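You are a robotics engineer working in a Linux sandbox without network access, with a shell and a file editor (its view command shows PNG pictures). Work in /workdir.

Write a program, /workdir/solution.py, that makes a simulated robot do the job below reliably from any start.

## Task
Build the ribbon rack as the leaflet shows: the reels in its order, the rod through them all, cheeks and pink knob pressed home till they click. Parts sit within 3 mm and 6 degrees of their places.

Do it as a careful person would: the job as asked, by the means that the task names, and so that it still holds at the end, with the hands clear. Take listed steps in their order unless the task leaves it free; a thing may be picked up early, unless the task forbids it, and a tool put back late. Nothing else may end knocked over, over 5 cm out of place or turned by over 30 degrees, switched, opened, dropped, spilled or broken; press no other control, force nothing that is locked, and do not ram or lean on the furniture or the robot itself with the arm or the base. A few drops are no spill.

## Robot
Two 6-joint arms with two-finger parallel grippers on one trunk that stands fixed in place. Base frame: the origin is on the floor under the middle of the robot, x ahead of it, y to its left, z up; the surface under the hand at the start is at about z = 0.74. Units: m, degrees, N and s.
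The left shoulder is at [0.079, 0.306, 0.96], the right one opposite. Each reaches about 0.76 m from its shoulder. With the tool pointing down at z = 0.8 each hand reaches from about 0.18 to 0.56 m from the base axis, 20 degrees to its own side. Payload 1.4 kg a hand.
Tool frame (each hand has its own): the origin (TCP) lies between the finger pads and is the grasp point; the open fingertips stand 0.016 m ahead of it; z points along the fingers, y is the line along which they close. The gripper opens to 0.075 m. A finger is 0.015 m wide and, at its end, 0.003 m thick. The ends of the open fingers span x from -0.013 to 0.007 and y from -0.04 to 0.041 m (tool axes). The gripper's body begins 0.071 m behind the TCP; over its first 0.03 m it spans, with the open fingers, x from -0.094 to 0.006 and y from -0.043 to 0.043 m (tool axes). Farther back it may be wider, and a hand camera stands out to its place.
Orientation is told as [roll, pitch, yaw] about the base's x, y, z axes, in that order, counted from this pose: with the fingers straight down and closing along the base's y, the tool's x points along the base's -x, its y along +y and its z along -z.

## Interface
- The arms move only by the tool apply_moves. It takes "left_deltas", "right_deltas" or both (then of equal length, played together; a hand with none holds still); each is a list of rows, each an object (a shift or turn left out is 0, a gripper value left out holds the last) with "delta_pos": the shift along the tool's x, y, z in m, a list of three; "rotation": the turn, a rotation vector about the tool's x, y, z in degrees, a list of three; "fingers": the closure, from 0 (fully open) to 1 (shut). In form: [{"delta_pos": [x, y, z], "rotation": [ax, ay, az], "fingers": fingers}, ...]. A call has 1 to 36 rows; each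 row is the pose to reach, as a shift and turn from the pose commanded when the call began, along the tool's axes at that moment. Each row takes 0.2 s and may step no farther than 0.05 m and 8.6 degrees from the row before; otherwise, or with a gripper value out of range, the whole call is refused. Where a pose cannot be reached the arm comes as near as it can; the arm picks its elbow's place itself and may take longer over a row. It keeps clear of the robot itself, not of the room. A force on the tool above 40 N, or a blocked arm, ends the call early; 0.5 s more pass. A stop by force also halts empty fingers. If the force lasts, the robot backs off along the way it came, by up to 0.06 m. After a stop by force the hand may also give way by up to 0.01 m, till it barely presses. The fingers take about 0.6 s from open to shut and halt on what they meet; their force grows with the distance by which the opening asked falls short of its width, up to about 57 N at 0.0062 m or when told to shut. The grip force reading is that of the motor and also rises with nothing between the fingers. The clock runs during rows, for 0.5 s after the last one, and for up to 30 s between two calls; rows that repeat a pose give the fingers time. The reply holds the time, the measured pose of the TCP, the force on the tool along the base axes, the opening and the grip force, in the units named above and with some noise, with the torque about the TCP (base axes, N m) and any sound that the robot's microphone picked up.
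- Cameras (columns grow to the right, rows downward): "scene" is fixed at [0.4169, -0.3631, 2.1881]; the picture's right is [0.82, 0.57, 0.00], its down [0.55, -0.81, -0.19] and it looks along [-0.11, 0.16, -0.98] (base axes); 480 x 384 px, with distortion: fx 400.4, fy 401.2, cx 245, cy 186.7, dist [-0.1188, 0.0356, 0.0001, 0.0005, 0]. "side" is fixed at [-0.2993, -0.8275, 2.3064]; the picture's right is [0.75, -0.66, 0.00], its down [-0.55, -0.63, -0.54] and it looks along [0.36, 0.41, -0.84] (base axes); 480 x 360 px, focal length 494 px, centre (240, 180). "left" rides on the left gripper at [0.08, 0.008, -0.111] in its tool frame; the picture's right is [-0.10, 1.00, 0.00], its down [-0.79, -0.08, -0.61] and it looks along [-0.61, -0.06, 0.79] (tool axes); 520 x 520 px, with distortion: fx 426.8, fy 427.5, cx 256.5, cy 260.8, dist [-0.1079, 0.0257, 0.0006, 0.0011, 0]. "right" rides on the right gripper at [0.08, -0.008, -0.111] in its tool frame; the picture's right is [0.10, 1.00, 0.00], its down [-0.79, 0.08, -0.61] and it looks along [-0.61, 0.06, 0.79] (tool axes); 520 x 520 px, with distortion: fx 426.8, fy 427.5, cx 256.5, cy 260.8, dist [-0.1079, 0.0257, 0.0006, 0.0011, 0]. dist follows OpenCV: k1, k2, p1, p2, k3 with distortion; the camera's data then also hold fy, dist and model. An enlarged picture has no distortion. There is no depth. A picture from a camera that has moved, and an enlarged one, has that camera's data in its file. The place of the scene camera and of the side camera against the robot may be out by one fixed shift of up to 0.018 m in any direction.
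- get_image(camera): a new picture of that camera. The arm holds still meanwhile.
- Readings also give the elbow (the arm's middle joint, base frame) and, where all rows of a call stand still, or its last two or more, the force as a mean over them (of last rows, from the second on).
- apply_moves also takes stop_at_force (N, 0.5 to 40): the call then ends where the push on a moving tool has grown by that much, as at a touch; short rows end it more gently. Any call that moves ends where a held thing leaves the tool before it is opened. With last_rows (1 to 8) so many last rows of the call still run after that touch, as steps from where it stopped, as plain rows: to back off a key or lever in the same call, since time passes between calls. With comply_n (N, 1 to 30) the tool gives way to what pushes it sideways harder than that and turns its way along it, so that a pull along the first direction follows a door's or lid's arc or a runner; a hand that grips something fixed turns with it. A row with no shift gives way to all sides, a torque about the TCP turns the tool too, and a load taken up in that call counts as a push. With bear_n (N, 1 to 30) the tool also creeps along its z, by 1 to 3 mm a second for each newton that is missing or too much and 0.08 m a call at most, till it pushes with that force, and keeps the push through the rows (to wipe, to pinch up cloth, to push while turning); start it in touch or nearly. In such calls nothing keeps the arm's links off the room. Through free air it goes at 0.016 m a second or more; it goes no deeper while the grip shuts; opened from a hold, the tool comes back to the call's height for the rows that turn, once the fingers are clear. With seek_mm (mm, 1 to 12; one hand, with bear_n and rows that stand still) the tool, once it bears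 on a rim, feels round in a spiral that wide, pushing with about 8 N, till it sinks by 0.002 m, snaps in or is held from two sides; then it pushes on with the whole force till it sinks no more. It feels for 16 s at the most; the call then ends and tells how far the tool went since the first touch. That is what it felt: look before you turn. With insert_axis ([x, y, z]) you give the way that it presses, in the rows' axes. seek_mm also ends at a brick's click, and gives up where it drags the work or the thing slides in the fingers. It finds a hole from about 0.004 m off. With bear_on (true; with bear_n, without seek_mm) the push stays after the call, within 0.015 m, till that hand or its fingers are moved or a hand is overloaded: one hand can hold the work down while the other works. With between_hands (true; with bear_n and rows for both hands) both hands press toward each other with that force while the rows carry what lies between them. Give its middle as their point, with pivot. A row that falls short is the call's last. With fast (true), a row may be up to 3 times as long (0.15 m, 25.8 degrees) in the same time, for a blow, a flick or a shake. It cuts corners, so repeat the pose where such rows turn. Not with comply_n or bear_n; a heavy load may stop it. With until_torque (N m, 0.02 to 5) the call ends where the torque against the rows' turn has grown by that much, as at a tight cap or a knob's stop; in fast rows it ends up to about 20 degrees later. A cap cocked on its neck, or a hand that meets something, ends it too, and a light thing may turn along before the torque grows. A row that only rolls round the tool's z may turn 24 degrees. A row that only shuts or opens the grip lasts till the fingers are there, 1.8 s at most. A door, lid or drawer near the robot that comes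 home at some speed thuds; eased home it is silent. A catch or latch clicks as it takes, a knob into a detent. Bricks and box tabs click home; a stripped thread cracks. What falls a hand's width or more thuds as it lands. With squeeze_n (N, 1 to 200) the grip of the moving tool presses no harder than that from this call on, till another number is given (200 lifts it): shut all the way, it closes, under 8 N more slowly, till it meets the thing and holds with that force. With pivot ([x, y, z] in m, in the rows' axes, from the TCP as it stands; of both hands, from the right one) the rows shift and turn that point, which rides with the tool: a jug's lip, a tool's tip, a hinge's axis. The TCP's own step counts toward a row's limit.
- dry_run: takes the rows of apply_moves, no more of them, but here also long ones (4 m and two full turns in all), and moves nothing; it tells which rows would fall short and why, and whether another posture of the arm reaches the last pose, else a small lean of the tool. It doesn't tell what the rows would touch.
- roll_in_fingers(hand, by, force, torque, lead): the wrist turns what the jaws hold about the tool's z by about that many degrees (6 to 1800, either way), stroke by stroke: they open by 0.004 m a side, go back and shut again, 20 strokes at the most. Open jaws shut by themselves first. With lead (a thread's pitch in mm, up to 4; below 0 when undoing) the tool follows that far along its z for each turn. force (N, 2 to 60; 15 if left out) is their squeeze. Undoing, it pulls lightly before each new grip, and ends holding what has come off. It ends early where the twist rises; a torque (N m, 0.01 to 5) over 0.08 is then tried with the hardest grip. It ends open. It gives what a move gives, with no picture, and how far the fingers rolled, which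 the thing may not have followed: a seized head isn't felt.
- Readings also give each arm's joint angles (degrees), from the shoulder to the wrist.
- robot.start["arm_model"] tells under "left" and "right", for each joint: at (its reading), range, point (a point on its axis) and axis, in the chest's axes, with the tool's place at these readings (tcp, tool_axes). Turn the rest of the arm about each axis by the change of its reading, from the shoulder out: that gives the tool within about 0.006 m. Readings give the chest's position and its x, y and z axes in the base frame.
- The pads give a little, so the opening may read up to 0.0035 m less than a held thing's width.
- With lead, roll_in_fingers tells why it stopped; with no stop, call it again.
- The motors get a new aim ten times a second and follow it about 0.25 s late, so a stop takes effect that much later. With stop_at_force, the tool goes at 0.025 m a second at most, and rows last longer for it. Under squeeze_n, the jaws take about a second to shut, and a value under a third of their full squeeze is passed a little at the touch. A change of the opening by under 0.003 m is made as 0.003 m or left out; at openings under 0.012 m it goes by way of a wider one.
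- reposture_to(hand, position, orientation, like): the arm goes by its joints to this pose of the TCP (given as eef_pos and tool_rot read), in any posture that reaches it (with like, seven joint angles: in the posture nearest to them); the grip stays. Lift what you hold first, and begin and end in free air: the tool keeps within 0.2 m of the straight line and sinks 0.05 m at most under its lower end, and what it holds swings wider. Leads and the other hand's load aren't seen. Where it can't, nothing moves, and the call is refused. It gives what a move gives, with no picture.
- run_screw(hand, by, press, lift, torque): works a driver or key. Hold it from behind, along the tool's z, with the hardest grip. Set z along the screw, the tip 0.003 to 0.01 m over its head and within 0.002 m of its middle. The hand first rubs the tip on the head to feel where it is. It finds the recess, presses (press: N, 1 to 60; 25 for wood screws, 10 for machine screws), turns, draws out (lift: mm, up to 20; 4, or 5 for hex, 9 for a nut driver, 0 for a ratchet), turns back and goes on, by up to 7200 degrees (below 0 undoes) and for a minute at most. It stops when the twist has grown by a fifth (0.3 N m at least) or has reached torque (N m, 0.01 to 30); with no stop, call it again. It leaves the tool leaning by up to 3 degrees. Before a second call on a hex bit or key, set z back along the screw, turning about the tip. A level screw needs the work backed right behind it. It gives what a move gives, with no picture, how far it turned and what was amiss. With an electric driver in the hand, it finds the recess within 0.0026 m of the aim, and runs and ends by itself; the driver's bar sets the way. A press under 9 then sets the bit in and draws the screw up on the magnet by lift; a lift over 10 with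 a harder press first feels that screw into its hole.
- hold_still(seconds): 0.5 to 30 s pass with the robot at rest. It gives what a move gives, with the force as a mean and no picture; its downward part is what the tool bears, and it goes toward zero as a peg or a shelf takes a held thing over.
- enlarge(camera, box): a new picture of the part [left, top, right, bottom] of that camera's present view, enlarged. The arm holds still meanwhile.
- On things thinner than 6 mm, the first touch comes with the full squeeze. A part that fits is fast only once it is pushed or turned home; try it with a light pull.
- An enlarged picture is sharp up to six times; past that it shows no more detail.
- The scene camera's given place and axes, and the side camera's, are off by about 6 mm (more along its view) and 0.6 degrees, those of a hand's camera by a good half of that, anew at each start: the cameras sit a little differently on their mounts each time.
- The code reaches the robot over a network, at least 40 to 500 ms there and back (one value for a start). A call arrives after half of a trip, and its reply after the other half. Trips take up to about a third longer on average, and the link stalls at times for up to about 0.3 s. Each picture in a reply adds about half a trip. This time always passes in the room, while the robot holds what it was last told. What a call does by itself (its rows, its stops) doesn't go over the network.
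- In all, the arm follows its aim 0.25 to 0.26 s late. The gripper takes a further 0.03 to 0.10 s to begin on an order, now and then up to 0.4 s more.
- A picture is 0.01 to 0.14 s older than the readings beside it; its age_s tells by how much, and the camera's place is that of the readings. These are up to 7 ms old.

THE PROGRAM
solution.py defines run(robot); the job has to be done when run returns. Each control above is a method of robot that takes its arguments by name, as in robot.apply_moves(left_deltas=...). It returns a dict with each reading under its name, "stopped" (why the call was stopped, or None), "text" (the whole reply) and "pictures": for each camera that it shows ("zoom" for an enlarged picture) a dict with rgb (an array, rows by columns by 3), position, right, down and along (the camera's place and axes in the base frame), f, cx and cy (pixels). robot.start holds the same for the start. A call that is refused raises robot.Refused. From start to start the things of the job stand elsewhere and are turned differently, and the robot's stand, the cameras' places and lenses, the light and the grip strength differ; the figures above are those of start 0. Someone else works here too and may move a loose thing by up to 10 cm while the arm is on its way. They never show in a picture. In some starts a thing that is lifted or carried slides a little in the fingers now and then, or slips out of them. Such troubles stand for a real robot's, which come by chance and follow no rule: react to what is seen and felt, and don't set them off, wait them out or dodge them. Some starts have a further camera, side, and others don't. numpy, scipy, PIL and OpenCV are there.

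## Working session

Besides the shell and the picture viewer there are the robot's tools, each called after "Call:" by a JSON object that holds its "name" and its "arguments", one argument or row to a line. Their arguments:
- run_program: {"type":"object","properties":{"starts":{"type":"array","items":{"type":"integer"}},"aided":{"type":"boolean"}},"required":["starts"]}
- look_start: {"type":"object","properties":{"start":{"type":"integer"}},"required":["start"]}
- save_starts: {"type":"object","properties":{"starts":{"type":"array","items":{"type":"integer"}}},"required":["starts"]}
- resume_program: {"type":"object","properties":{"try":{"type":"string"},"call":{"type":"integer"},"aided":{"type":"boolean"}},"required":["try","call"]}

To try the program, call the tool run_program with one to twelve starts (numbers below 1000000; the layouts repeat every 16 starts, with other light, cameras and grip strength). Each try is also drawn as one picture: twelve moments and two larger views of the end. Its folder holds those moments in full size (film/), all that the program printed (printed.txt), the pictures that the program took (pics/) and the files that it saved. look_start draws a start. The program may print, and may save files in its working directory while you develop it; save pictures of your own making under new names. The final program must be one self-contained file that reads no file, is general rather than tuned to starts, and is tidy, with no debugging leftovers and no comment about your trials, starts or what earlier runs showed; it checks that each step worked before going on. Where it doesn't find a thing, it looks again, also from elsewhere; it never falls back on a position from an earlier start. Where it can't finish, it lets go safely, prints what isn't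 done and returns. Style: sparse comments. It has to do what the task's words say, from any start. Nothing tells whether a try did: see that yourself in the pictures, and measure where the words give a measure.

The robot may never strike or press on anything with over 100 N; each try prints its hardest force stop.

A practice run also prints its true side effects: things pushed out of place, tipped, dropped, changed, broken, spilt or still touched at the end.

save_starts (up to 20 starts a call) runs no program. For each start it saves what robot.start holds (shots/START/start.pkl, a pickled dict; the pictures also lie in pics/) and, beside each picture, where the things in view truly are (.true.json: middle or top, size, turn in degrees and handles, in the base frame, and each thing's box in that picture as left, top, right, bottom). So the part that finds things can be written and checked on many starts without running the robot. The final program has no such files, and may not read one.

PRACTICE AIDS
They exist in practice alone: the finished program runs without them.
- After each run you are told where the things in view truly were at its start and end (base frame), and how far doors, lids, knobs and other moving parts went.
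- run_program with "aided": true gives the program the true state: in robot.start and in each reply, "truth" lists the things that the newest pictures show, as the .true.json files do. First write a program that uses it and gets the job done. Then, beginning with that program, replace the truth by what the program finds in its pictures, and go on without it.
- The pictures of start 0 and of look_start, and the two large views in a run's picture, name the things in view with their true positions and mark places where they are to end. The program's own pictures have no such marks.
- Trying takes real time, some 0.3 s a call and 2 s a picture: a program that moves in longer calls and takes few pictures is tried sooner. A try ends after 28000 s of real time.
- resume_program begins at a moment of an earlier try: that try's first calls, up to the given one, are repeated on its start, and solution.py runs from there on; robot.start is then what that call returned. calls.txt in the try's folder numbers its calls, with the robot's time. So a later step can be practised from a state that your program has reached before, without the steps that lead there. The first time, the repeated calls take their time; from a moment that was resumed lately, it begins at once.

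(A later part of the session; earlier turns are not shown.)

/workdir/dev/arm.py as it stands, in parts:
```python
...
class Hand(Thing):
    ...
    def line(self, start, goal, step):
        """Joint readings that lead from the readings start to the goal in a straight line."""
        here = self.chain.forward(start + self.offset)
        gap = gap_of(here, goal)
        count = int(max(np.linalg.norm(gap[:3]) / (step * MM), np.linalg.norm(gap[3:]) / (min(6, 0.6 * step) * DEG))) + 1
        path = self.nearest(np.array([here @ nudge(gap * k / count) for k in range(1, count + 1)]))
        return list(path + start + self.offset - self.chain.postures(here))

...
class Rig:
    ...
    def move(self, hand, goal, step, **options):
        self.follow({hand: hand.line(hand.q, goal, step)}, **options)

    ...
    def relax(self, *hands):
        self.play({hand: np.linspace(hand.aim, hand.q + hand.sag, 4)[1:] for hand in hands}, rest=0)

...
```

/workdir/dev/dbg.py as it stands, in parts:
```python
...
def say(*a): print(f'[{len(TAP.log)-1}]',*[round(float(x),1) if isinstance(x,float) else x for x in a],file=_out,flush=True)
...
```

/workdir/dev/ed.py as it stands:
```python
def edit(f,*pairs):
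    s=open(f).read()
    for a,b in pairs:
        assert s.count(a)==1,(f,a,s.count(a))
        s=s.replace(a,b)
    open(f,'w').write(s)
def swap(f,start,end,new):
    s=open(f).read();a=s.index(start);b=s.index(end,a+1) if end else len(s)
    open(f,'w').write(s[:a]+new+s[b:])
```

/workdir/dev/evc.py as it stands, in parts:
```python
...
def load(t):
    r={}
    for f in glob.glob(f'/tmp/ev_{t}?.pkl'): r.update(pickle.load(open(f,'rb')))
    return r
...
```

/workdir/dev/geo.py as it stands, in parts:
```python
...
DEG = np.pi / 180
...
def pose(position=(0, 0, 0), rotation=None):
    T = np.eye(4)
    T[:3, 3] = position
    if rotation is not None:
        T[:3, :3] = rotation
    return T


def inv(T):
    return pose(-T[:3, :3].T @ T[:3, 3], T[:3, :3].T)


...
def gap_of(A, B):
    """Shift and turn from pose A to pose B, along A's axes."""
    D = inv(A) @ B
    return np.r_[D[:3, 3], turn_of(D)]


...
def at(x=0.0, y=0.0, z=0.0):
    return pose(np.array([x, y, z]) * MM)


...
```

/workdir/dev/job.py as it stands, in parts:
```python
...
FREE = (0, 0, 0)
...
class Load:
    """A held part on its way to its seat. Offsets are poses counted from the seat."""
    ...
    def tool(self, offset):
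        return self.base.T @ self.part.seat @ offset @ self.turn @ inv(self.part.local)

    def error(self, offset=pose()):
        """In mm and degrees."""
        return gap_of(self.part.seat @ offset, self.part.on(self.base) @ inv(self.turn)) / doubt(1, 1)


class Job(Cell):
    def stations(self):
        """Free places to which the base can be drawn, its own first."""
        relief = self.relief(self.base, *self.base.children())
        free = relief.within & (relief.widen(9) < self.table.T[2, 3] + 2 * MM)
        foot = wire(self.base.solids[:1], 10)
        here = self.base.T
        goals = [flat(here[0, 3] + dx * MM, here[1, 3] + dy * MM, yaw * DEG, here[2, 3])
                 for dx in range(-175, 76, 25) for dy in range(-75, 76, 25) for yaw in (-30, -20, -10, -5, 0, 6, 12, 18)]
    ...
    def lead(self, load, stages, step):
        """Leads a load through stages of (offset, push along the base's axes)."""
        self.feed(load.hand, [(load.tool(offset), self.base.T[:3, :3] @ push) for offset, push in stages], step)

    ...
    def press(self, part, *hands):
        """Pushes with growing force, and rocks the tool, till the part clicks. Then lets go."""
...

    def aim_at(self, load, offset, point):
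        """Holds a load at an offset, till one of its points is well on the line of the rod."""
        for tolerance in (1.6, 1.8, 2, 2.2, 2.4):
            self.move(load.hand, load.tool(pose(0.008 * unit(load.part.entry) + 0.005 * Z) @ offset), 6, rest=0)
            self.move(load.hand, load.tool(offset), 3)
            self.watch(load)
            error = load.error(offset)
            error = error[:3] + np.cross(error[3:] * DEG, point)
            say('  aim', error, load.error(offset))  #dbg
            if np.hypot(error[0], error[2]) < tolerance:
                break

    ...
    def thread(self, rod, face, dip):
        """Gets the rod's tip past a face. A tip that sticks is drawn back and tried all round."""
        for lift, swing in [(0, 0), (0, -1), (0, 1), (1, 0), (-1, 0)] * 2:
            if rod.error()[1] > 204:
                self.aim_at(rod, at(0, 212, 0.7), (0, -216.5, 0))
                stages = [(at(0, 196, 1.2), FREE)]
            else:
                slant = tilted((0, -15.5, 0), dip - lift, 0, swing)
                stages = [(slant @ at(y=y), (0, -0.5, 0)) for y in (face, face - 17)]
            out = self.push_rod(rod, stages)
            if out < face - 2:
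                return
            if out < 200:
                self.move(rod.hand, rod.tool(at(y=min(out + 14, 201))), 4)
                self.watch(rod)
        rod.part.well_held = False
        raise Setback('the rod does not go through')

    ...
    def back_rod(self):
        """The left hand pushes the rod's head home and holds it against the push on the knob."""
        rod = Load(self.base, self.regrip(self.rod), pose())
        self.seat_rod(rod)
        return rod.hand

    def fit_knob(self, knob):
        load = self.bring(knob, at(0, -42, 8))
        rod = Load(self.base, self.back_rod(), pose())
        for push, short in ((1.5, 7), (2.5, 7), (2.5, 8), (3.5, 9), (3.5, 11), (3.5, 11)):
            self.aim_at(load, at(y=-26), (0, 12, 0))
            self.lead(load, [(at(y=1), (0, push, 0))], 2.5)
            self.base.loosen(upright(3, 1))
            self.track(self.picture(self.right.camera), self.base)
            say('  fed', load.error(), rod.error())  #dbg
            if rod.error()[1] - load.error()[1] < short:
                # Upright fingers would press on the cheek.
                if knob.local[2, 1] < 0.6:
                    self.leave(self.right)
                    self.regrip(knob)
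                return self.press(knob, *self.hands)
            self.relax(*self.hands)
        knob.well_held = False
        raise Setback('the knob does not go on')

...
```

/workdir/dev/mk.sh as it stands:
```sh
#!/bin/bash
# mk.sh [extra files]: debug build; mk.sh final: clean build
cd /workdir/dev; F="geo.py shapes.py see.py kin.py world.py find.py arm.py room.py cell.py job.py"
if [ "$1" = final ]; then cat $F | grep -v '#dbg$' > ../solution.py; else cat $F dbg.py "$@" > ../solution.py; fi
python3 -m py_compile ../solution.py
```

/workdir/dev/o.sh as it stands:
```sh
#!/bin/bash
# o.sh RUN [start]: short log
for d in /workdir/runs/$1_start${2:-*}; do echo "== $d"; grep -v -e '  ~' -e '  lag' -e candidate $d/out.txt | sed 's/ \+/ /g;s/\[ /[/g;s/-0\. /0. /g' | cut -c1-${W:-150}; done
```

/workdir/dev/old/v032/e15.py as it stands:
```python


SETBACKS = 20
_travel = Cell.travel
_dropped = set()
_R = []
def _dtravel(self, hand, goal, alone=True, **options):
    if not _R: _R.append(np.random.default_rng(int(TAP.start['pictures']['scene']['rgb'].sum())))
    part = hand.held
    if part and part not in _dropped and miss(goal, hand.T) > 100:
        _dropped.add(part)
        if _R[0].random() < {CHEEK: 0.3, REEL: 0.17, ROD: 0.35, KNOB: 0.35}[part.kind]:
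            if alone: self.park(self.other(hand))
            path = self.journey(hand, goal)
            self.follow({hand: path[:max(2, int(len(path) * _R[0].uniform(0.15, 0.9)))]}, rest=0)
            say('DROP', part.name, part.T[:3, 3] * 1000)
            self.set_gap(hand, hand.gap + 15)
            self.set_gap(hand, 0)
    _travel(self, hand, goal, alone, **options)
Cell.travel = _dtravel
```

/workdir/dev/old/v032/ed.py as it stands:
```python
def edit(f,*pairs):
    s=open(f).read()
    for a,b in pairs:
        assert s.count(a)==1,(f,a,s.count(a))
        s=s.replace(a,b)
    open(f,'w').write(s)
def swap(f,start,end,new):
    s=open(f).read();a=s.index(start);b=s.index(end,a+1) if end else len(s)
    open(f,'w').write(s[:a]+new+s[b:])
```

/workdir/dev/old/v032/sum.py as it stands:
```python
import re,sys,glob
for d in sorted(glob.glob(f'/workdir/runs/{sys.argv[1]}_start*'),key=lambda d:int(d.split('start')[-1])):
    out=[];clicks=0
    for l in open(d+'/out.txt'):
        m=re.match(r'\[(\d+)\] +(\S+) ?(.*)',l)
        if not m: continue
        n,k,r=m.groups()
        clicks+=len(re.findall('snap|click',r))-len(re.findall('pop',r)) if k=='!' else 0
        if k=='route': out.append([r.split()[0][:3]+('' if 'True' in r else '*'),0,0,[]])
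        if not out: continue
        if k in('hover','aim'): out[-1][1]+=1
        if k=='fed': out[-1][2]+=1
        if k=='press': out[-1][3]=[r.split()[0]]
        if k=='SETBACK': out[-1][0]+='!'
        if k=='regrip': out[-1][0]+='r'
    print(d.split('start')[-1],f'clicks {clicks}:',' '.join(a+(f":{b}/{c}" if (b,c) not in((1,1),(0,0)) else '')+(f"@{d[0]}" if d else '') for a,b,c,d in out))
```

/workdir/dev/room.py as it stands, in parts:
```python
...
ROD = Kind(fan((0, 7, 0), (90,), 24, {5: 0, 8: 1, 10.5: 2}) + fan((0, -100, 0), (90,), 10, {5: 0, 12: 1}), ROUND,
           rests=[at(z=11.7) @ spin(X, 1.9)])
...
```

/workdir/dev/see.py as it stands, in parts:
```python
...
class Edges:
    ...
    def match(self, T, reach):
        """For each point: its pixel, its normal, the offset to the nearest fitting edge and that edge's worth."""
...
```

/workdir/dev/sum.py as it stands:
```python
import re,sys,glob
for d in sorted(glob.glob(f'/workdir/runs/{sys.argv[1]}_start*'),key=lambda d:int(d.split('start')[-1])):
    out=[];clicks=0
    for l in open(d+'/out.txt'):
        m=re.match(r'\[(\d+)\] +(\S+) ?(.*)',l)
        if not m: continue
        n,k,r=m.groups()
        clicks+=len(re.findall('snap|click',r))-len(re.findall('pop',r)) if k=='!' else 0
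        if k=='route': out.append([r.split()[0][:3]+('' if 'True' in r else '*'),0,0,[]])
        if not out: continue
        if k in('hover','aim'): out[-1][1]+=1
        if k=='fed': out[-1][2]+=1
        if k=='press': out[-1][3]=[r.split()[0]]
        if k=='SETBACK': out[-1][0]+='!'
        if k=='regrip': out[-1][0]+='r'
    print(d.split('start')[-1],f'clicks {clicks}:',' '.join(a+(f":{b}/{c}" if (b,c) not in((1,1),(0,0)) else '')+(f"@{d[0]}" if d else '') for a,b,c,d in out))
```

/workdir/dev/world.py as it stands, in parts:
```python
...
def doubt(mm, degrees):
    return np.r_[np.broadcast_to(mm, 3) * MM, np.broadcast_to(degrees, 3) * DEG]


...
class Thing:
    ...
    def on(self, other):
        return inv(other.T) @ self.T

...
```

```bash
cd /workdir/dev; python3 sum.py 036; grep -c BUG ../runs/036_start*/printed.txt | grep -v ':0'; W=140 ./o.sh 036 78 | grep -B8 -A6 SETBACK; W=140 ./o.sh 036 79 | grep -B12 -A40 SETBACK | grep -v guess
```

```text
75 clicks 3: rig@14 lef@20 red yel gre blu pur rod:2/9 kno* knor:1/2@17
76 clicks 3: rig@20 lef@20 red yel gre blu pur kno* rod* rod:2/9 knorr:3/2@20
77 clicks 3: rig@20 lef@20 red yel gre blu pur kno* rod* rod:5/12 knorr:2/2@20
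78 clicks 3: rig@17 lef@20 red yel gre blu pur rod:1/9 kno* knor:4/2@17
79 clicks 3: rig@20 lef@20 red yel gre blu pur rod* rod:14/13 kno*! kno* knor:3/2@17
80 clicks 3: rig@20 lef@20 red yel gre blu pur kno* rod:1/10 knorr:9/7@20
81 clicks 3: rig@17 lef@20 red yel gre blu pur rod* rod:1/9 kno* knorr:2/2@20
82 clicks 3: rig@20 lef@20 red yel gre blu pur rod:1/8 kno* knor:3/2@20
83 clicks 3: rig@17 lef@20 red yel gre blu pur rod:2/9 kno* knor:7/3@17
84 clicks 3: rig@20 lef@20 red yel gre blu pur kno* rod:2/9 knor:5/2@17
85 clicks 3: rig@17 lef@20 red yel gre blu pur kno* rod:1/9 knor:1/2@17
86 clicks 3: rig@17 lef@20 red yel gre blu pur kno* rod* rod:1/9 knor:1/2@17
== /workdir/runs/036_start78
[9] station 205 12.0 25.4 -> 0.6 17.5 16.5 [468.5 16.5] 6 [368.5 16.5] 6
[9] handle left 4.1 yaw 6 lean 20 slope 0
[11] rivals 91.4 [72.7 76.9 70.2 62. ]
[13] SETBACK the base is not where it was
[14] FORGET
[22] station 209 16.4 39.2 -> 0.8 17.7 16.5 [524.5 16.9] 8 [374.5 16.9] 6
[22] handle left 4.5 yaw 8 lean 30 slope -0
[24] rivals 88.4 [69.2 73.4 67.4 57.9]
[27] reach [3. 1. -0.9 -0.1 0.6 0.1]
[28] grasped base 2.6 [1. 0.4 -2.2 0. 0.3 -0.1]
[273] aim [0.8 1.9 -2.3] [-0.5 1.9 -1.8 0.1 0.4 0.4]
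[277] aim [1. 1.5 -2.2] [-0.5 1.5 -1.4 0.2 0.1 0.4]
[280] fed 196.0 [0.1 200.4 0.3 -0.1 0.1 0.2] base [0. -0.2 0. ] hand [-3.6 0. 12.8] [52.8 0.1 -21.6]
[283] fed 178.0 [0.6 177.9 0.3 0. 0.2 0. ] base [-0.1 0.2 0. ] hand [-3.7 -0.1 12.9] [52.9 0. -21.2]
[286] fed 144.0 [0.4 144.3 2.8 0.8 0.5 0.1] base [0. 0.3 0. ] hand [-3.6 0. 12.8] [53.1 0. -20.6]
[289] fed 110.0 [0.4 111.8 2.7 0.8 0.2 0.1] base [0.2 -0.2 0.1] hand [-3.5 0. 12.7] [53.3 0. -20.3]
[292] fed 76.0 [0.4 78.7 1.4 0.4 0. 0. ] base [-0.3 -0.3 -0.1] hand [-3.4 0. 12.5] [53.6 -0.1 -19.4]
[295] fed 42.0 [0.2 49.8 0.9 0.1 0.1 0.2] base [0.1 -0.6 0. ] hand [-3.4 0. 12.5] [54.1 -0.1 -17.9]
[298] fed 11.0 [0.2 25.4 0.8 0.4 -0.1 0.5] base [0. -0.2 0. ] hand [-3. 0.1 12.3] [54.8 0. -15.8]
[301] fed -1.0 [0.1 6.3 0.2 0.1 0.5 0.3] base [0.5 -0.7 0. ] hand [-3.2 0. 12.6] [55. 0. -14.9]
[304] fed -1.0 [0.2 4. 0.2 0.2 0.3 0.3] base [0. -0.3 0. ] hand [-3.4 0. 12.9] [55.1 0. -14.7]
[307] route knob inf 13.9 left yaw -11 lean 20 slope 0 24 False
[312] SETBACK the knob is not where it was
[313] FORGET
[323] close 9 11 [473.5 291.9 760.4] [0.8 10. 0.1] [-0.1 -0.1 10. ]
[325] close 9 0 [473.3 292.4 760.5] [0.8 10. -0.1] [0.2 0.1 10. ]
[325] found table [473.3 292.4 760.5] [0.8 10. -0.1] [0.2 0.1 10. ]
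[325] station 101 13.7 0.0 -> 13.7 0.0 0.0 [393.7 7.8] -1 [393.7 7.8] -1
[325] route knob inf 12.9 left yaw -5 lean 14 slope -1 24 False
[330] reach [-0.5 1.7 0.1 -0.1 0.2 -0.5]
[331] grasped knob 23.2 [-1.2 1.4 -1.2 -0.1 0.1 -0.4]
[332] lay knob 9.5 [488. 75. 752.] [0.5 10. 0. ] yaw -3 lean 15 slope -0
[340] laid knob [-0.1 -3.1 0. 0. 0. -0.2]
```

```bash
cd /workdir/dev && W=150 ./o.sh 036 80 | sed -n '/route knob/,$p' | tail -42; echo; W=150 ./o.sh 036 83 | tail -24
```

```text
[243] fed 11.0 [-0.2 22.9 0.9 -0.4 0.6 0.4] base [0. -0.5 0. ] hand [-3.9 0.1 10.6] [54.2 0. -17.5]
[246] fed -1.0 [-0.3 16.8 0.8 0. 0.3 0.5] base [0.2 -0.2 0. ] hand [-3.8 0.1 10.7] [55.2 0.1 -14.2]
[249] fed -1.0 [-0.2 6.3 0.3 0.1 0.2 0.3] base [0.5 0. 0.1] hand [-4.2 0. 11.4] [55.5 0.1 -13.2]
[252] fed -1.0 [-0.2 4.2 0.6 0.4 0.2 0.3] base [0.2 -0.2 0. ] hand [-4.3 0. 11.6] [55.5 0.1 -13. ]
[255] route knob 4.5 4.5 right yaw 109 lean 30 slope -0 24 True
[258] ends -7.2 9.984313
[261] reach [2.8 -0.4 -0.6 0. 0.3 0.1]
[262] grasped knob 22.8 [1.2 -0.9 -1.4 0.1 0.1 0. ]
[265] rivals 87.7 [46. 38.6 36.1 31.5]
[265] regrip rod 3.3 yaw -80 lean 42 slope -20
[270] reach [-0.2 0.2 -0.4 -0.3 0.1 -0.1]
[271] grasped rod 22.6 [-1.3 0.6 -2.9 -0.1 -0.2 -0.3]
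[274] fed -1.0 [0. 2.7 0. -0.1 0.3 0.5] base [-0.2 -0.2 -0.2] hand [-4.6 0. 13.5] [40.3 0.5 -40.3]
[277] aim [-1.8 -4.3 2.4] [-1.9 -4.3 2.4 -0.3 0. -0.3]
[280] aim [-0.6 -3.4 0.8] [-0.7 -3.4 0.8 -0.2 -0.2 -0.3]
[282] fed [-4.2 -16.7 -2.4 -1.9 1.1 -1.8] [0.4 0.6 -0.2 0. 0.4 0.3]
[286] aim [0. -1.7 0.6] [0. -1.7 0.6 -0.2 0. -0.1]
[288] fed [-4.6 -16.1 -1.7 -1.8 1.1 -1.7] [1.3 1.7 -1.1 0.3 0.5 0.3]
[292] aim [-0.6 -1.5 -0.4] [-0.6 -1.5 -0.4 -0.2 -0.1 -0.3]
[294] fed [-4.6 -15.7 -2.1 -1.8 1. -1.8] [0.4 0.4 -1.1 0.3 0.6 0. ]
[298] aim [0.6 -1.6 2. ] [0.6 -1.6 2.1 -0.1 -0.4 -0.2]
[301] aim [-0.9 -4. 0.2] [-0.9 -4. 0.2 -0.1 0. -0.2]
[303] fed [-6.2 -15. -2.3 -1.6 1.6 -1.6] [-0.6 -1.3 -0.9 0.3 0.6 -0.3]
[307] aim [1. -1.9 1.8] [1. -1.9 1.8 -0.3 -0.1 -0.1]
[310] aim [-0.1 -3.3 0.9] [-0.2 -3.3 1. -0.2 0.1 -0.2]
[312] fed [-5.1 -14.9 -1.6 -1.6 1. -1.6] [0.4 -1.7 -1.2 0.4 0.6 -0.3]
[316] aim [0. -0.8 1.4] [-0.1 -0.8 1.4 0. -0.1 -0.2]
[318] fed [0. 0.1 -0.3 1.2 -0.1 -0.1] [0.5 -2.5 -1.1 0.4 0.5 -0.5]
[322] left [0.4 0.1 -0.4 1.1 0. 0.1]
[322] regrip knob 1.1 yaw 101 lean 36 slope -0
[324] ends -7.6 10.075101
[327] reach [0.5 0.9 0.5 -0.2 0. 0.1]
[328] grasped knob 22.8 [-0.2 -1. -1.1 0.2 0. -0.1]
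[329] press 8 38.0 32.3 [-0.1 -6.2 0.3] [0.9 4.9 -0.4]
[330] press 11 54.0 46.2 [2. -4.1 -0.2] [1.8 3.2 -0.2]
[331] press 14 67.6 58.1 [1.8 -5. 0.3] [1.5 3.9 0.2]
[332] press 17 81.3 69.9 [2.1 -5.7 0.8] [1.7 4.6 -0.1]
[333] ! ['heard: snap']
[333] press 20 94.8 81.1 [2.1 -7.1 0.7] [1.8 5.8 0.4]
[341] left [0.3 0.4 -0.1 0.9 0. -0.2]
[344] rivals 84.5 [69.6 71. 62.8 51.2]
[344] inspect 9.6 7.9 8.7 9.8 7.7 7.7 10.0 1.8 10.0

[245] ends -8.1 10.05509
[248] reach [-0.9 0.6 -0.4 -0.1 -0.1 0. ]
[249] grasped knob 22.2 [-2.7 0.7 -1.6 -0.1 -0.2 0. ]
[252] rivals 74.8 [50.8 42.4 43.4 36.5]
[252] regrip rod 0.7 yaw -94 lean 40 slope 0
[257] reach [0.1 0.4 0.5 -0.1 0.2 0.4]
[258] grasped rod 22.7 [-1.1 1. -0.5 -0.2 0.1 0.4]
[261] fed -1.0 [0. 2.4 0.1 0. 0.1 0.1] base [0.3 0. 0. ] hand [-3.3 0.1 10.1] [43.7 -0.1 -36.5]
[264] aim [2.7 -3.4 2. ] [2.6 -3.4 2. 0.1 -0.2 -0.4]
[267] aim [3.1 -2.2 1.8] [3. -2.2 1.7 0.2 -0.5 -0.5]
[270] aim [4.8 -0.8 2.9] [4.7 -0.8 2.8 0.3 -0.5 -0.4]
[273] aim [1.5 -2. 0.9] [1.4 -2. 0.8 0.2 -0.2 -0.5]
[275] fed [5.5 -16.5 -0.7 -2.2 0. -2.6] [1.8 1.6 -0.2 -0.1 0. 0.2]
[279] aim [2.1 -0.4 1.7] [2.1 -0.4 1.7 0.1 -0.3 -0.2]
[282] aim [3.2 -2.9 0.5] [3.1 -2.9 0.4 0.2 -0.2 -0.5]
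[285] aim [0.2 -3.4 -1. ] [0.1 -3.4 -1. -0.1 0.4 -0.5]
[287] fed [0.6 -0.3 1.1 0.3 -0.1 -0.1] [0.8 1.8 -1.2 0. 0. 0.4]
[288] press 8 34.9 52.2 [0.1 -1.1 -0.5] [0.1 2.4 1.5]
[289] press 11 49.9 65.7 [0.5 0.9 -0.9] [0.4 2.9 1.8]
[290] press 14 62.5 78.5 [0.1 0.5 -0.8] [0.5 3.8 2.3]
[291] ! ['heard: snap']
[291] press 17 74.4 91.0 [-0.2 -0.4 -0.1] [0.2 5.3 2.4]
[299] left [0.2 0.7 -0.1 1. 0. -0.1]
[302] inspect 9.6 8.4 8.6 9.7 6.3 9.0 8.9 9.0 10.0
```

```bash
cd /workdir/dev && W=130 ./o.sh 036 79 | sed -n '/route rod/,/fed 178/p' | head -40; W=130 ./o.sh 036 77 | sed -n '/route rod/,/fed 178/p' | head -24
```

```text
[182] route rod inf 15.5 left yaw 79 lean 0 slope 0 24 False
[187] reach [2.3 -1.8 0.1 0.2 0.3 0.2]
[188] grasped rod 22.6 [-0.2 -1.2 -1.1 0.4 0. 0. ]
[189] lay rod 11.2 [490.8 107.6 749.3] [1.1 9.9 0.3] yaw 84 lean 2 slope -0
[197] laid rod [-0.8 -4.2 0.2 0.1 0. -0.5]
[197] route rod 5.8 5.8 left yaw -97 lean 23 slope 0 24 True
[203] reach [-2.7 -0.5 1.8 0.1 0.1 0.5]
[204] grasped rod 22.6 [-3.5 -0.1 0.4 0. 0. 0.6]
[207] rivals 90.1 [51.3 58.5 69. 62.5]
[213] aim [2. 0.8 0.6] [1.9 0.8 1.6 0.3 -0.1 0. ]
[217] aim [-0.1 0.4 -2.3] [0.2 0.4 -1.4 0.2 -0.2 -0.1]
[221] aim [-0.4 1.1 -1.9] [-1.3 1.1 -1.5 0.1 0.2 0.2]
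[224] fed 196.0 [-0.6 207.7 -0.5 0.7 0.5 0.4] base [0.2 -0.5 -0.1] hand [-3.7 0. 12.7] [51.5 0. -24.4]
[228] aim [2.9 -0.2 0. ] [3.5 -0.2 1.9 0.5 -0.3 -0.2]
[232] aim [0.9 2.4 0. ] [0.8 2.4 0.5 0.1 0. 0. ]
[235] fed 196.0 [-2.5 208.4 -1.9 0.5 0.3 0.6] base [0.2 -0.8 -0.1] hand [-3.7 -0.1 12.7] [51.9 0.1 -23.6]
[239] aim [2. 2. -0.7] [1. 2. -0.2 0.2 -0.1 0.3]
[243] aim [1.1 2.2 -1. ] [1. 2.2 -0.3 0.2 -0.1 0. ]
[246] fed 196.0 [-1.3 208.6 -0.4 0.7 0.3 0.6] base [0.2 -0.4 0. ] hand [-3.6 0. 12.6] [52.3 0.2 -22.8]
[250] aim [2. 1.4 0.9] [1.5 1.4 1.6 0.2 -0.1 0.1]
[254] aim [1. 2.3 -1.5] [0.2 2.3 -0.3 0.3 -0.2 0.2]
[257] fed 196.0 [-1.8 207.8 -0.9 0.4 0.4 0.7] base [0.3 -1.3 -0.1] hand [-3.6 0. 12.7] [52.6 0.2 -22. ]
[261] aim [1.8 1.2 0.9] [1.8 1.2 2. 0.3 -0.4 0. ]
[265] aim [2.3 3.1 -1.3] [0.7 3.1 -0.6 0.2 0.1 0.4]
[269] aim [2.7 2.9 -0.7] [1.5 2.9 0.1 0.2 0.1 0.3]
[273] aim [0.8 1.9 -2.3] [-0.5 1.9 -1.8 0.1 0.4 0.4]
[277] aim [1. 1.5 -2.2] [-0.5 1.5 -1.4 0.2 0.1 0.4]
[280] fed 196.0 [0.1 200.4 0.3 -0.1 0.1 0.2] base [0. -0.2 0. ] hand [-3.6 0. 12.8] [52.8 0.1 -21.6]
[283] fed 178.0 [0.6 177.9 0.3 0. 0.2 0. ] base [-0.1 0.2 0. ] hand [-3.7 -0.1 12.9] [52.9 0. -21.2]
[194] route rod inf 14.3 left yaw 102 lean -0 slope -0 24 False
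[199] reach [1.2 0.3 0.9 0. 0.2 0.4]
[200] grasped rod 22.6 [-0.5 0.3 0.1 0.3 0. 0.1]
[201] lay rod 10.0 [491.8 234. 750.6] [-1.5 9.9 0.3] yaw 99 lean 2 slope -0
[209] laid rod [-1.6 -4. 0.2 0. 0. -0.7]
[209] route rod 4.7 4.7 left yaw -82 lean 28 slope 0 24 True
[215] reach [-0.1 -0.2 0.5 -0.2 0. 0.2]
[216] grasped rod 22.3 [-1.5 0.1 -0.7 -0.2 -0.2 0.3]
[225] aim [1.6 0.6 1.5] [1.1 0.6 0.8 -0.2 -0.2 0.1]
[229] aim [2.7 1.1 0.6] [1.6 1.1 0.9 0.1 -0.1 0.3]
[233] aim [3.3 1.4 0.2] [2.4 1.4 0.1 0. -0.2 0.3]
[237] aim [2.1 0.2 -0.9] [0.2 0.2 -0.4 0.1 0.1 0.5]
[241] aim [1.1 1.2 0.1] [-0.1 1.2 0.2 0. 0.1 0.3]
[244] fed 196.0 [-0.1 197.3 0.8 0. 0.2 0.4] base [0.4 0.4 0. ] hand [-4.1 0. 13.3] [49.3 0.3 -28.6]
[247] fed 178.0 [0.3 178.9 2.6 -0.3 0. 0.2] base [0.2 -0.1 -0.1] hand [-3.9 0.1 12.9] [49.5 0.2 -28.2]
```

```bash
cd /workdir/dev && cat > t40.py <<'E'
import re,glob,numpy as np
def arr(s): return [np.array(a.split(),float) for a in re.findall(r'\[([^\]]*)\]',s)]
np.set_printoptions(precision=1,suppress=True,linewidth=200)
kn=[];ro=[]
for d in sorted(glob.glob('/workdir/runs/03[0-6]_start*')):
    part=None;aim=None;K=[];R=[]
    for l in open(d+'/out.txt'):
        m=re.match(r'\[(\d+)\] +(\S+) ?(.*)',l)
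        if not m: continue
        n,k,r=m.groups()
        if k=='route': part=r.split()[0]
        if k=='aim': aim=arr(r)[0]
        if k=='fed' and part=='knob' and r.startswith('['):
            e=arr(r)[0];K.append((aim[[0,2]],e[:3]))
        if k=='fed' and part=='rod' and r.startswith('196'):
            e=arr(r)[0];t=e[:3]+np.cross(np.radians(e[3:]),[0,-216.5,0]);R.append((aim[[0,2]],t))
    n=d.split('/')[-1]
    if K: kn.append((n,K))
    if R: ro.append((n,R))
for name,L,bad in(('knob',kn,lambda e:e[1]<-11),('rod',ro,lambda e:e[1]>204)):
    print(name,len(L),'first ok',sum(not bad(K[0][1]) for n,K in L))
    for n,K in L:
        if any(bad(e) for a,e in K): print(' ',n,' | '.join(f'{a} -> {e[[0,2]] if bad(e) else "ok"}' for a,e in K))
E
python3 t40.py | sed 's/ \+/ /g;s/\[ /[/g;s/ \]/]/g' | cut -c1-220
```

```text
knob 46 first ok 42
 031_start41 [-0.8 -0.5] -> [-4.6 -2.3] | [-0.2 1.3] -> ok
 032_start56 [1.4 -0.1] -> [-0.5 -2.7] | [0.7 -0.5] -> [0.8 -2.8] | [-0.2 0.3] -> [3.7 0.7] | [0.8 0.7] -> ok | [-1.2 -0.2] -> [2.7 -0.] | [0.5 1.3] -> ok | [3.1 1.7] -> ok
 036_start80 [-0.6 0.8] -> [-4.2 -2.4] | [0. 0.6] -> [-4.6 -1.7] | [-0.6 -0.4] -> [-4.6 -2.1] | [-0.9 0.2] -> [-6.2 -2.3] | [-0.1 0.9] -> [-5.1 -1.6] | [-0. 1.4] -> ok
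 036_start83 [1.5 0.9] -> [5.5 -0.7] | [0.2 -1.] -> ok
rod 37 first ok 32
 031_start1 [0.8 -1.1] -> [0.2 -2.4] | [0.4 -0.9] -> ok
 031_start40 [0.5 -0.3] -> [0.2 -1.9] | [-0.2 -1.5] -> [0. -3.4] | [0.6 0.8] -> ok
 034_start46 [1.4 -1.1] -> [-1.1 -2.2] | [1.1 1.1] -> ok
 034_start47 [0.2 -0.7] -> [-1.5 -2.] | [1.6 0.6] -> ok
 036_start79 [-0.4 -1.9] -> [0.9 -3.1] | [0.9 0.] -> [-0.2 -3.8] | [1.1 -1.] -> [1. -3.] | [1. -1.5] -> [0.8 -2.4] | [1. -2.2] -> ok
```

```bash
cd /workdir/dev && python3 - <<'E'
from ed import edit
edit('job.py',
("""        return gap_of(self.part.seat @ offset, self.part.on(self.base) @ inv(self.turn)) / doubt(1, 1)
""","""        return gap_of(self.part.seat @ offset, self.part.on(self.base) @ inv(self.turn)) / doubt(1, 1)

    def stray(self, offset=pose()):
        \"\"\"By how many mm the leading end of the rod or the knob lies beside its line.\"\"\"
        error = self.error(offset)
        return (error[:3] + np.cross(error[3:] * DEG, Y * (-216.5 if self.part.kind is ROD else 12))) * (1, 0, 1)

    def amended(self, bias):
        \"\"\"The sideways bias for the next attempt, against the way in which this one went astray.\"\"\"
        return np.clip(bias - 0.45 * self.stray(), -2.5, 2.5)
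"""),
("""    def aim_at(self, load, offset, point):
        \"\"\"Holds a load at an offset, till one of its points is well on the line of the rod.\"\"\"
""","""    def aim_at(self, load, offset):
        \"\"\"Brings a load to an offset anew till its leading end is well on its line.\"\"\"
"""),
("""            error = load.error(offset)
            error = error[:3] + np.cross(error[3:] * DEG, point)
            say('  aim', error, load.error(offset))  #dbg
            if np.hypot(error[0], error[2]) < tolerance:
""","""            say('  aim', load.stray(offset), load.error(offset), offset[:3, 3] * 1000)  #dbg
            if np.linalg.norm(load.stray(offset)) < tolerance:
"""),
("""        for lift, swing in [(0, 0), (0, -1), (0, 1), (1, 0), (-1, 0)] * 2:
            if rod.error()[1] > 204:
                self.aim_at(rod, at(0, 212, 0.7), (0, -216.5, 0))
                stages = [(at(0, 196, 1.2), FREE)]
""","""        bias = np.zeros(3)
        for lift, swing in [(0, 0), (0, -1), (0, 1), (1, 0), (-1, 0)] * 2:
            if rod.error()[1] > 204:
                self.aim_at(rod, at(*bias) @ at(0, 212, 1.2))
                stages = [(at(*bias) @ at(0, 196, 1.8), FREE)]
"""),
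("""            if out < 200:
                self.move(rod.hand, rod.tool(at(y=min(out + 14, 201))), 4)
""","""            if out > 204:
                bias = rod.amended(bias)
            elif out < 200:
                self.move(rod.hand, rod.tool(at(y=min(out + 14, 201))), 4)
"""),
("""        rod = Load(self.base, self.back_rod(), pose())
        for push, short in""","""        rod, bias = Load(self.base, self.back_rod(), pose()), np.zeros(3)
        for push, short in"""),
("""            self.aim_at(load, at(y=-26), (0, 12, 0))
            self.lead(load, [(at(y=1), (0, push, 0))], 2.5)
""","""            self.aim_at(load, at(*bias) @ at(y=-26))
            self.lead(load, [(at(*bias) @ at(y=-13), FREE), (at(y=1), (0, push, 0))], 2.5)
"""),
("""                return self.press(knob, *self.hands)
            self.relax(*self.hands)
""","""                return self.press(knob, *self.hands)
            bias = load.amended(bias)
            self.relax(*self.hands)
"""))
E
./mk.sh && grep -n "aim_at\|amended\|stray" job.py | cut -c1-140
```

```text
30:    def stray(self, offset=pose()):
35:    def amended(self, bias):
36:        """The sideways bias for the next attempt, against the way in which this one went astray."""
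37:        return np.clip(bias - 0.45 * self.stray(), -2.5, 2.5)
268:    def aim_at(self, load, offset):
274:            say('  aim', load.stray(offset), load.error(offset), offset[:3, 3] * 1000)  #dbg
275:            if np.linalg.norm(load.stray(offset)) < tolerance:
293:                self.aim_at(rod, at(*bias) @ at(0, 212, 1.2))
302:                bias = rod.amended(bias)
337:            self.aim_at(load, at(*bias) @ at(y=-26))
348:            bias = load.amended(bias)
```

```bash
cd /workdir/dev && cat e16.py; echo ----; cat e15.py
```

```text
_travel = Cell.travel
_R = []
def _dtravel(self, hand, goal, alone=True, **options):
    if not _R:
        _R.extend([np.random.default_rng(int(TAP.start['pictures']['scene']['rgb'].sum())), 0, 0])
    _travel(self, hand, goal, alone, **options)
    _R[2] += 1
    laid = [p for p in self.parts if p.parent is self.table and miss(goal, p.T) < 100 and not hand.held]
    chance = 0.6 if laid else 0.2 if _R[2] == 1 else 0.04
    if alone and _R[1] < 2 and not any(p.lost for p in self.world.things) and _R[0].random() < chance:
        _R[1] += 1
        stand = min(self.stands + laid, key=lambda s: miss(goal, s.T));a = _R[0].uniform(0, 6.28);d = _R[0].uniform(0.02, 0.1)
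        T = stand.T
        stand.local = inv(self.table.T) @ pose(T[:3, 3] + [d * np.cos(a), d * np.sin(a), 0]) @ spin(Z, _R[0].normal() * 12) @ pose(rotation=T[:3, :3])
        say('SHIFT', stand.name, d * 1000, a * 57)
Cell.travel = _dtravel
----


_travel = Cell.travel
_dropped = set()
_R = []
def _dtravel(self, hand, goal, alone=True, **options):
    if not _R:
        seed = int(TAP.start['pictures']['scene']['rgb'].sum())
        _R.extend([np.random.default_rng(seed), np.random.default_rng(seed + 1), 0])
    part = hand.held
    if part and part not in _dropped and miss(goal, hand.T) > 100:
        _dropped.add(part)
        if _R[0].random() < {CHEEK: 0.3, REEL: 0.17, ROD: 0.35, KNOB: 0.35}[part.kind] and not self.setbacks[2:]:
            if alone: self.park(self.other(hand))
            path = self.journey(hand, goal)
            self.follow({hand: path[:max(2, int(len(path) * _R[0].uniform(0.15, 0.9)))]}, rest=0)
            say('DROP', part.name, part.T[:3, 3] * 1000)
            self.set_gap(hand, hand.gap + 15)
            self.set_gap(hand, 0)
    _travel(self, hand, goal, alone, **options)
    if alone and _R[2] < 1 and not any(p.lost for p in self.parts) and _R[1].random() < 0.04:
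        _R[2] += 1
        stand = min(self.stands, key=lambda s: miss(goal, s.T));a = _R[1].uniform(0, 6.28);d = _R[1].uniform(0.02, 0.1)
        stand.local = stand.local @ flat(d * np.cos(a), d * np.sin(a), _R[1].normal() * 8 * DEG, 0)
        say('SHIFT', stand.name, d * 1000, a * 57)
Cell.travel = _dtravel
```

```bash
cd /workdir/dev && ./mk.sh e16.py
```

```text
(no output)
```

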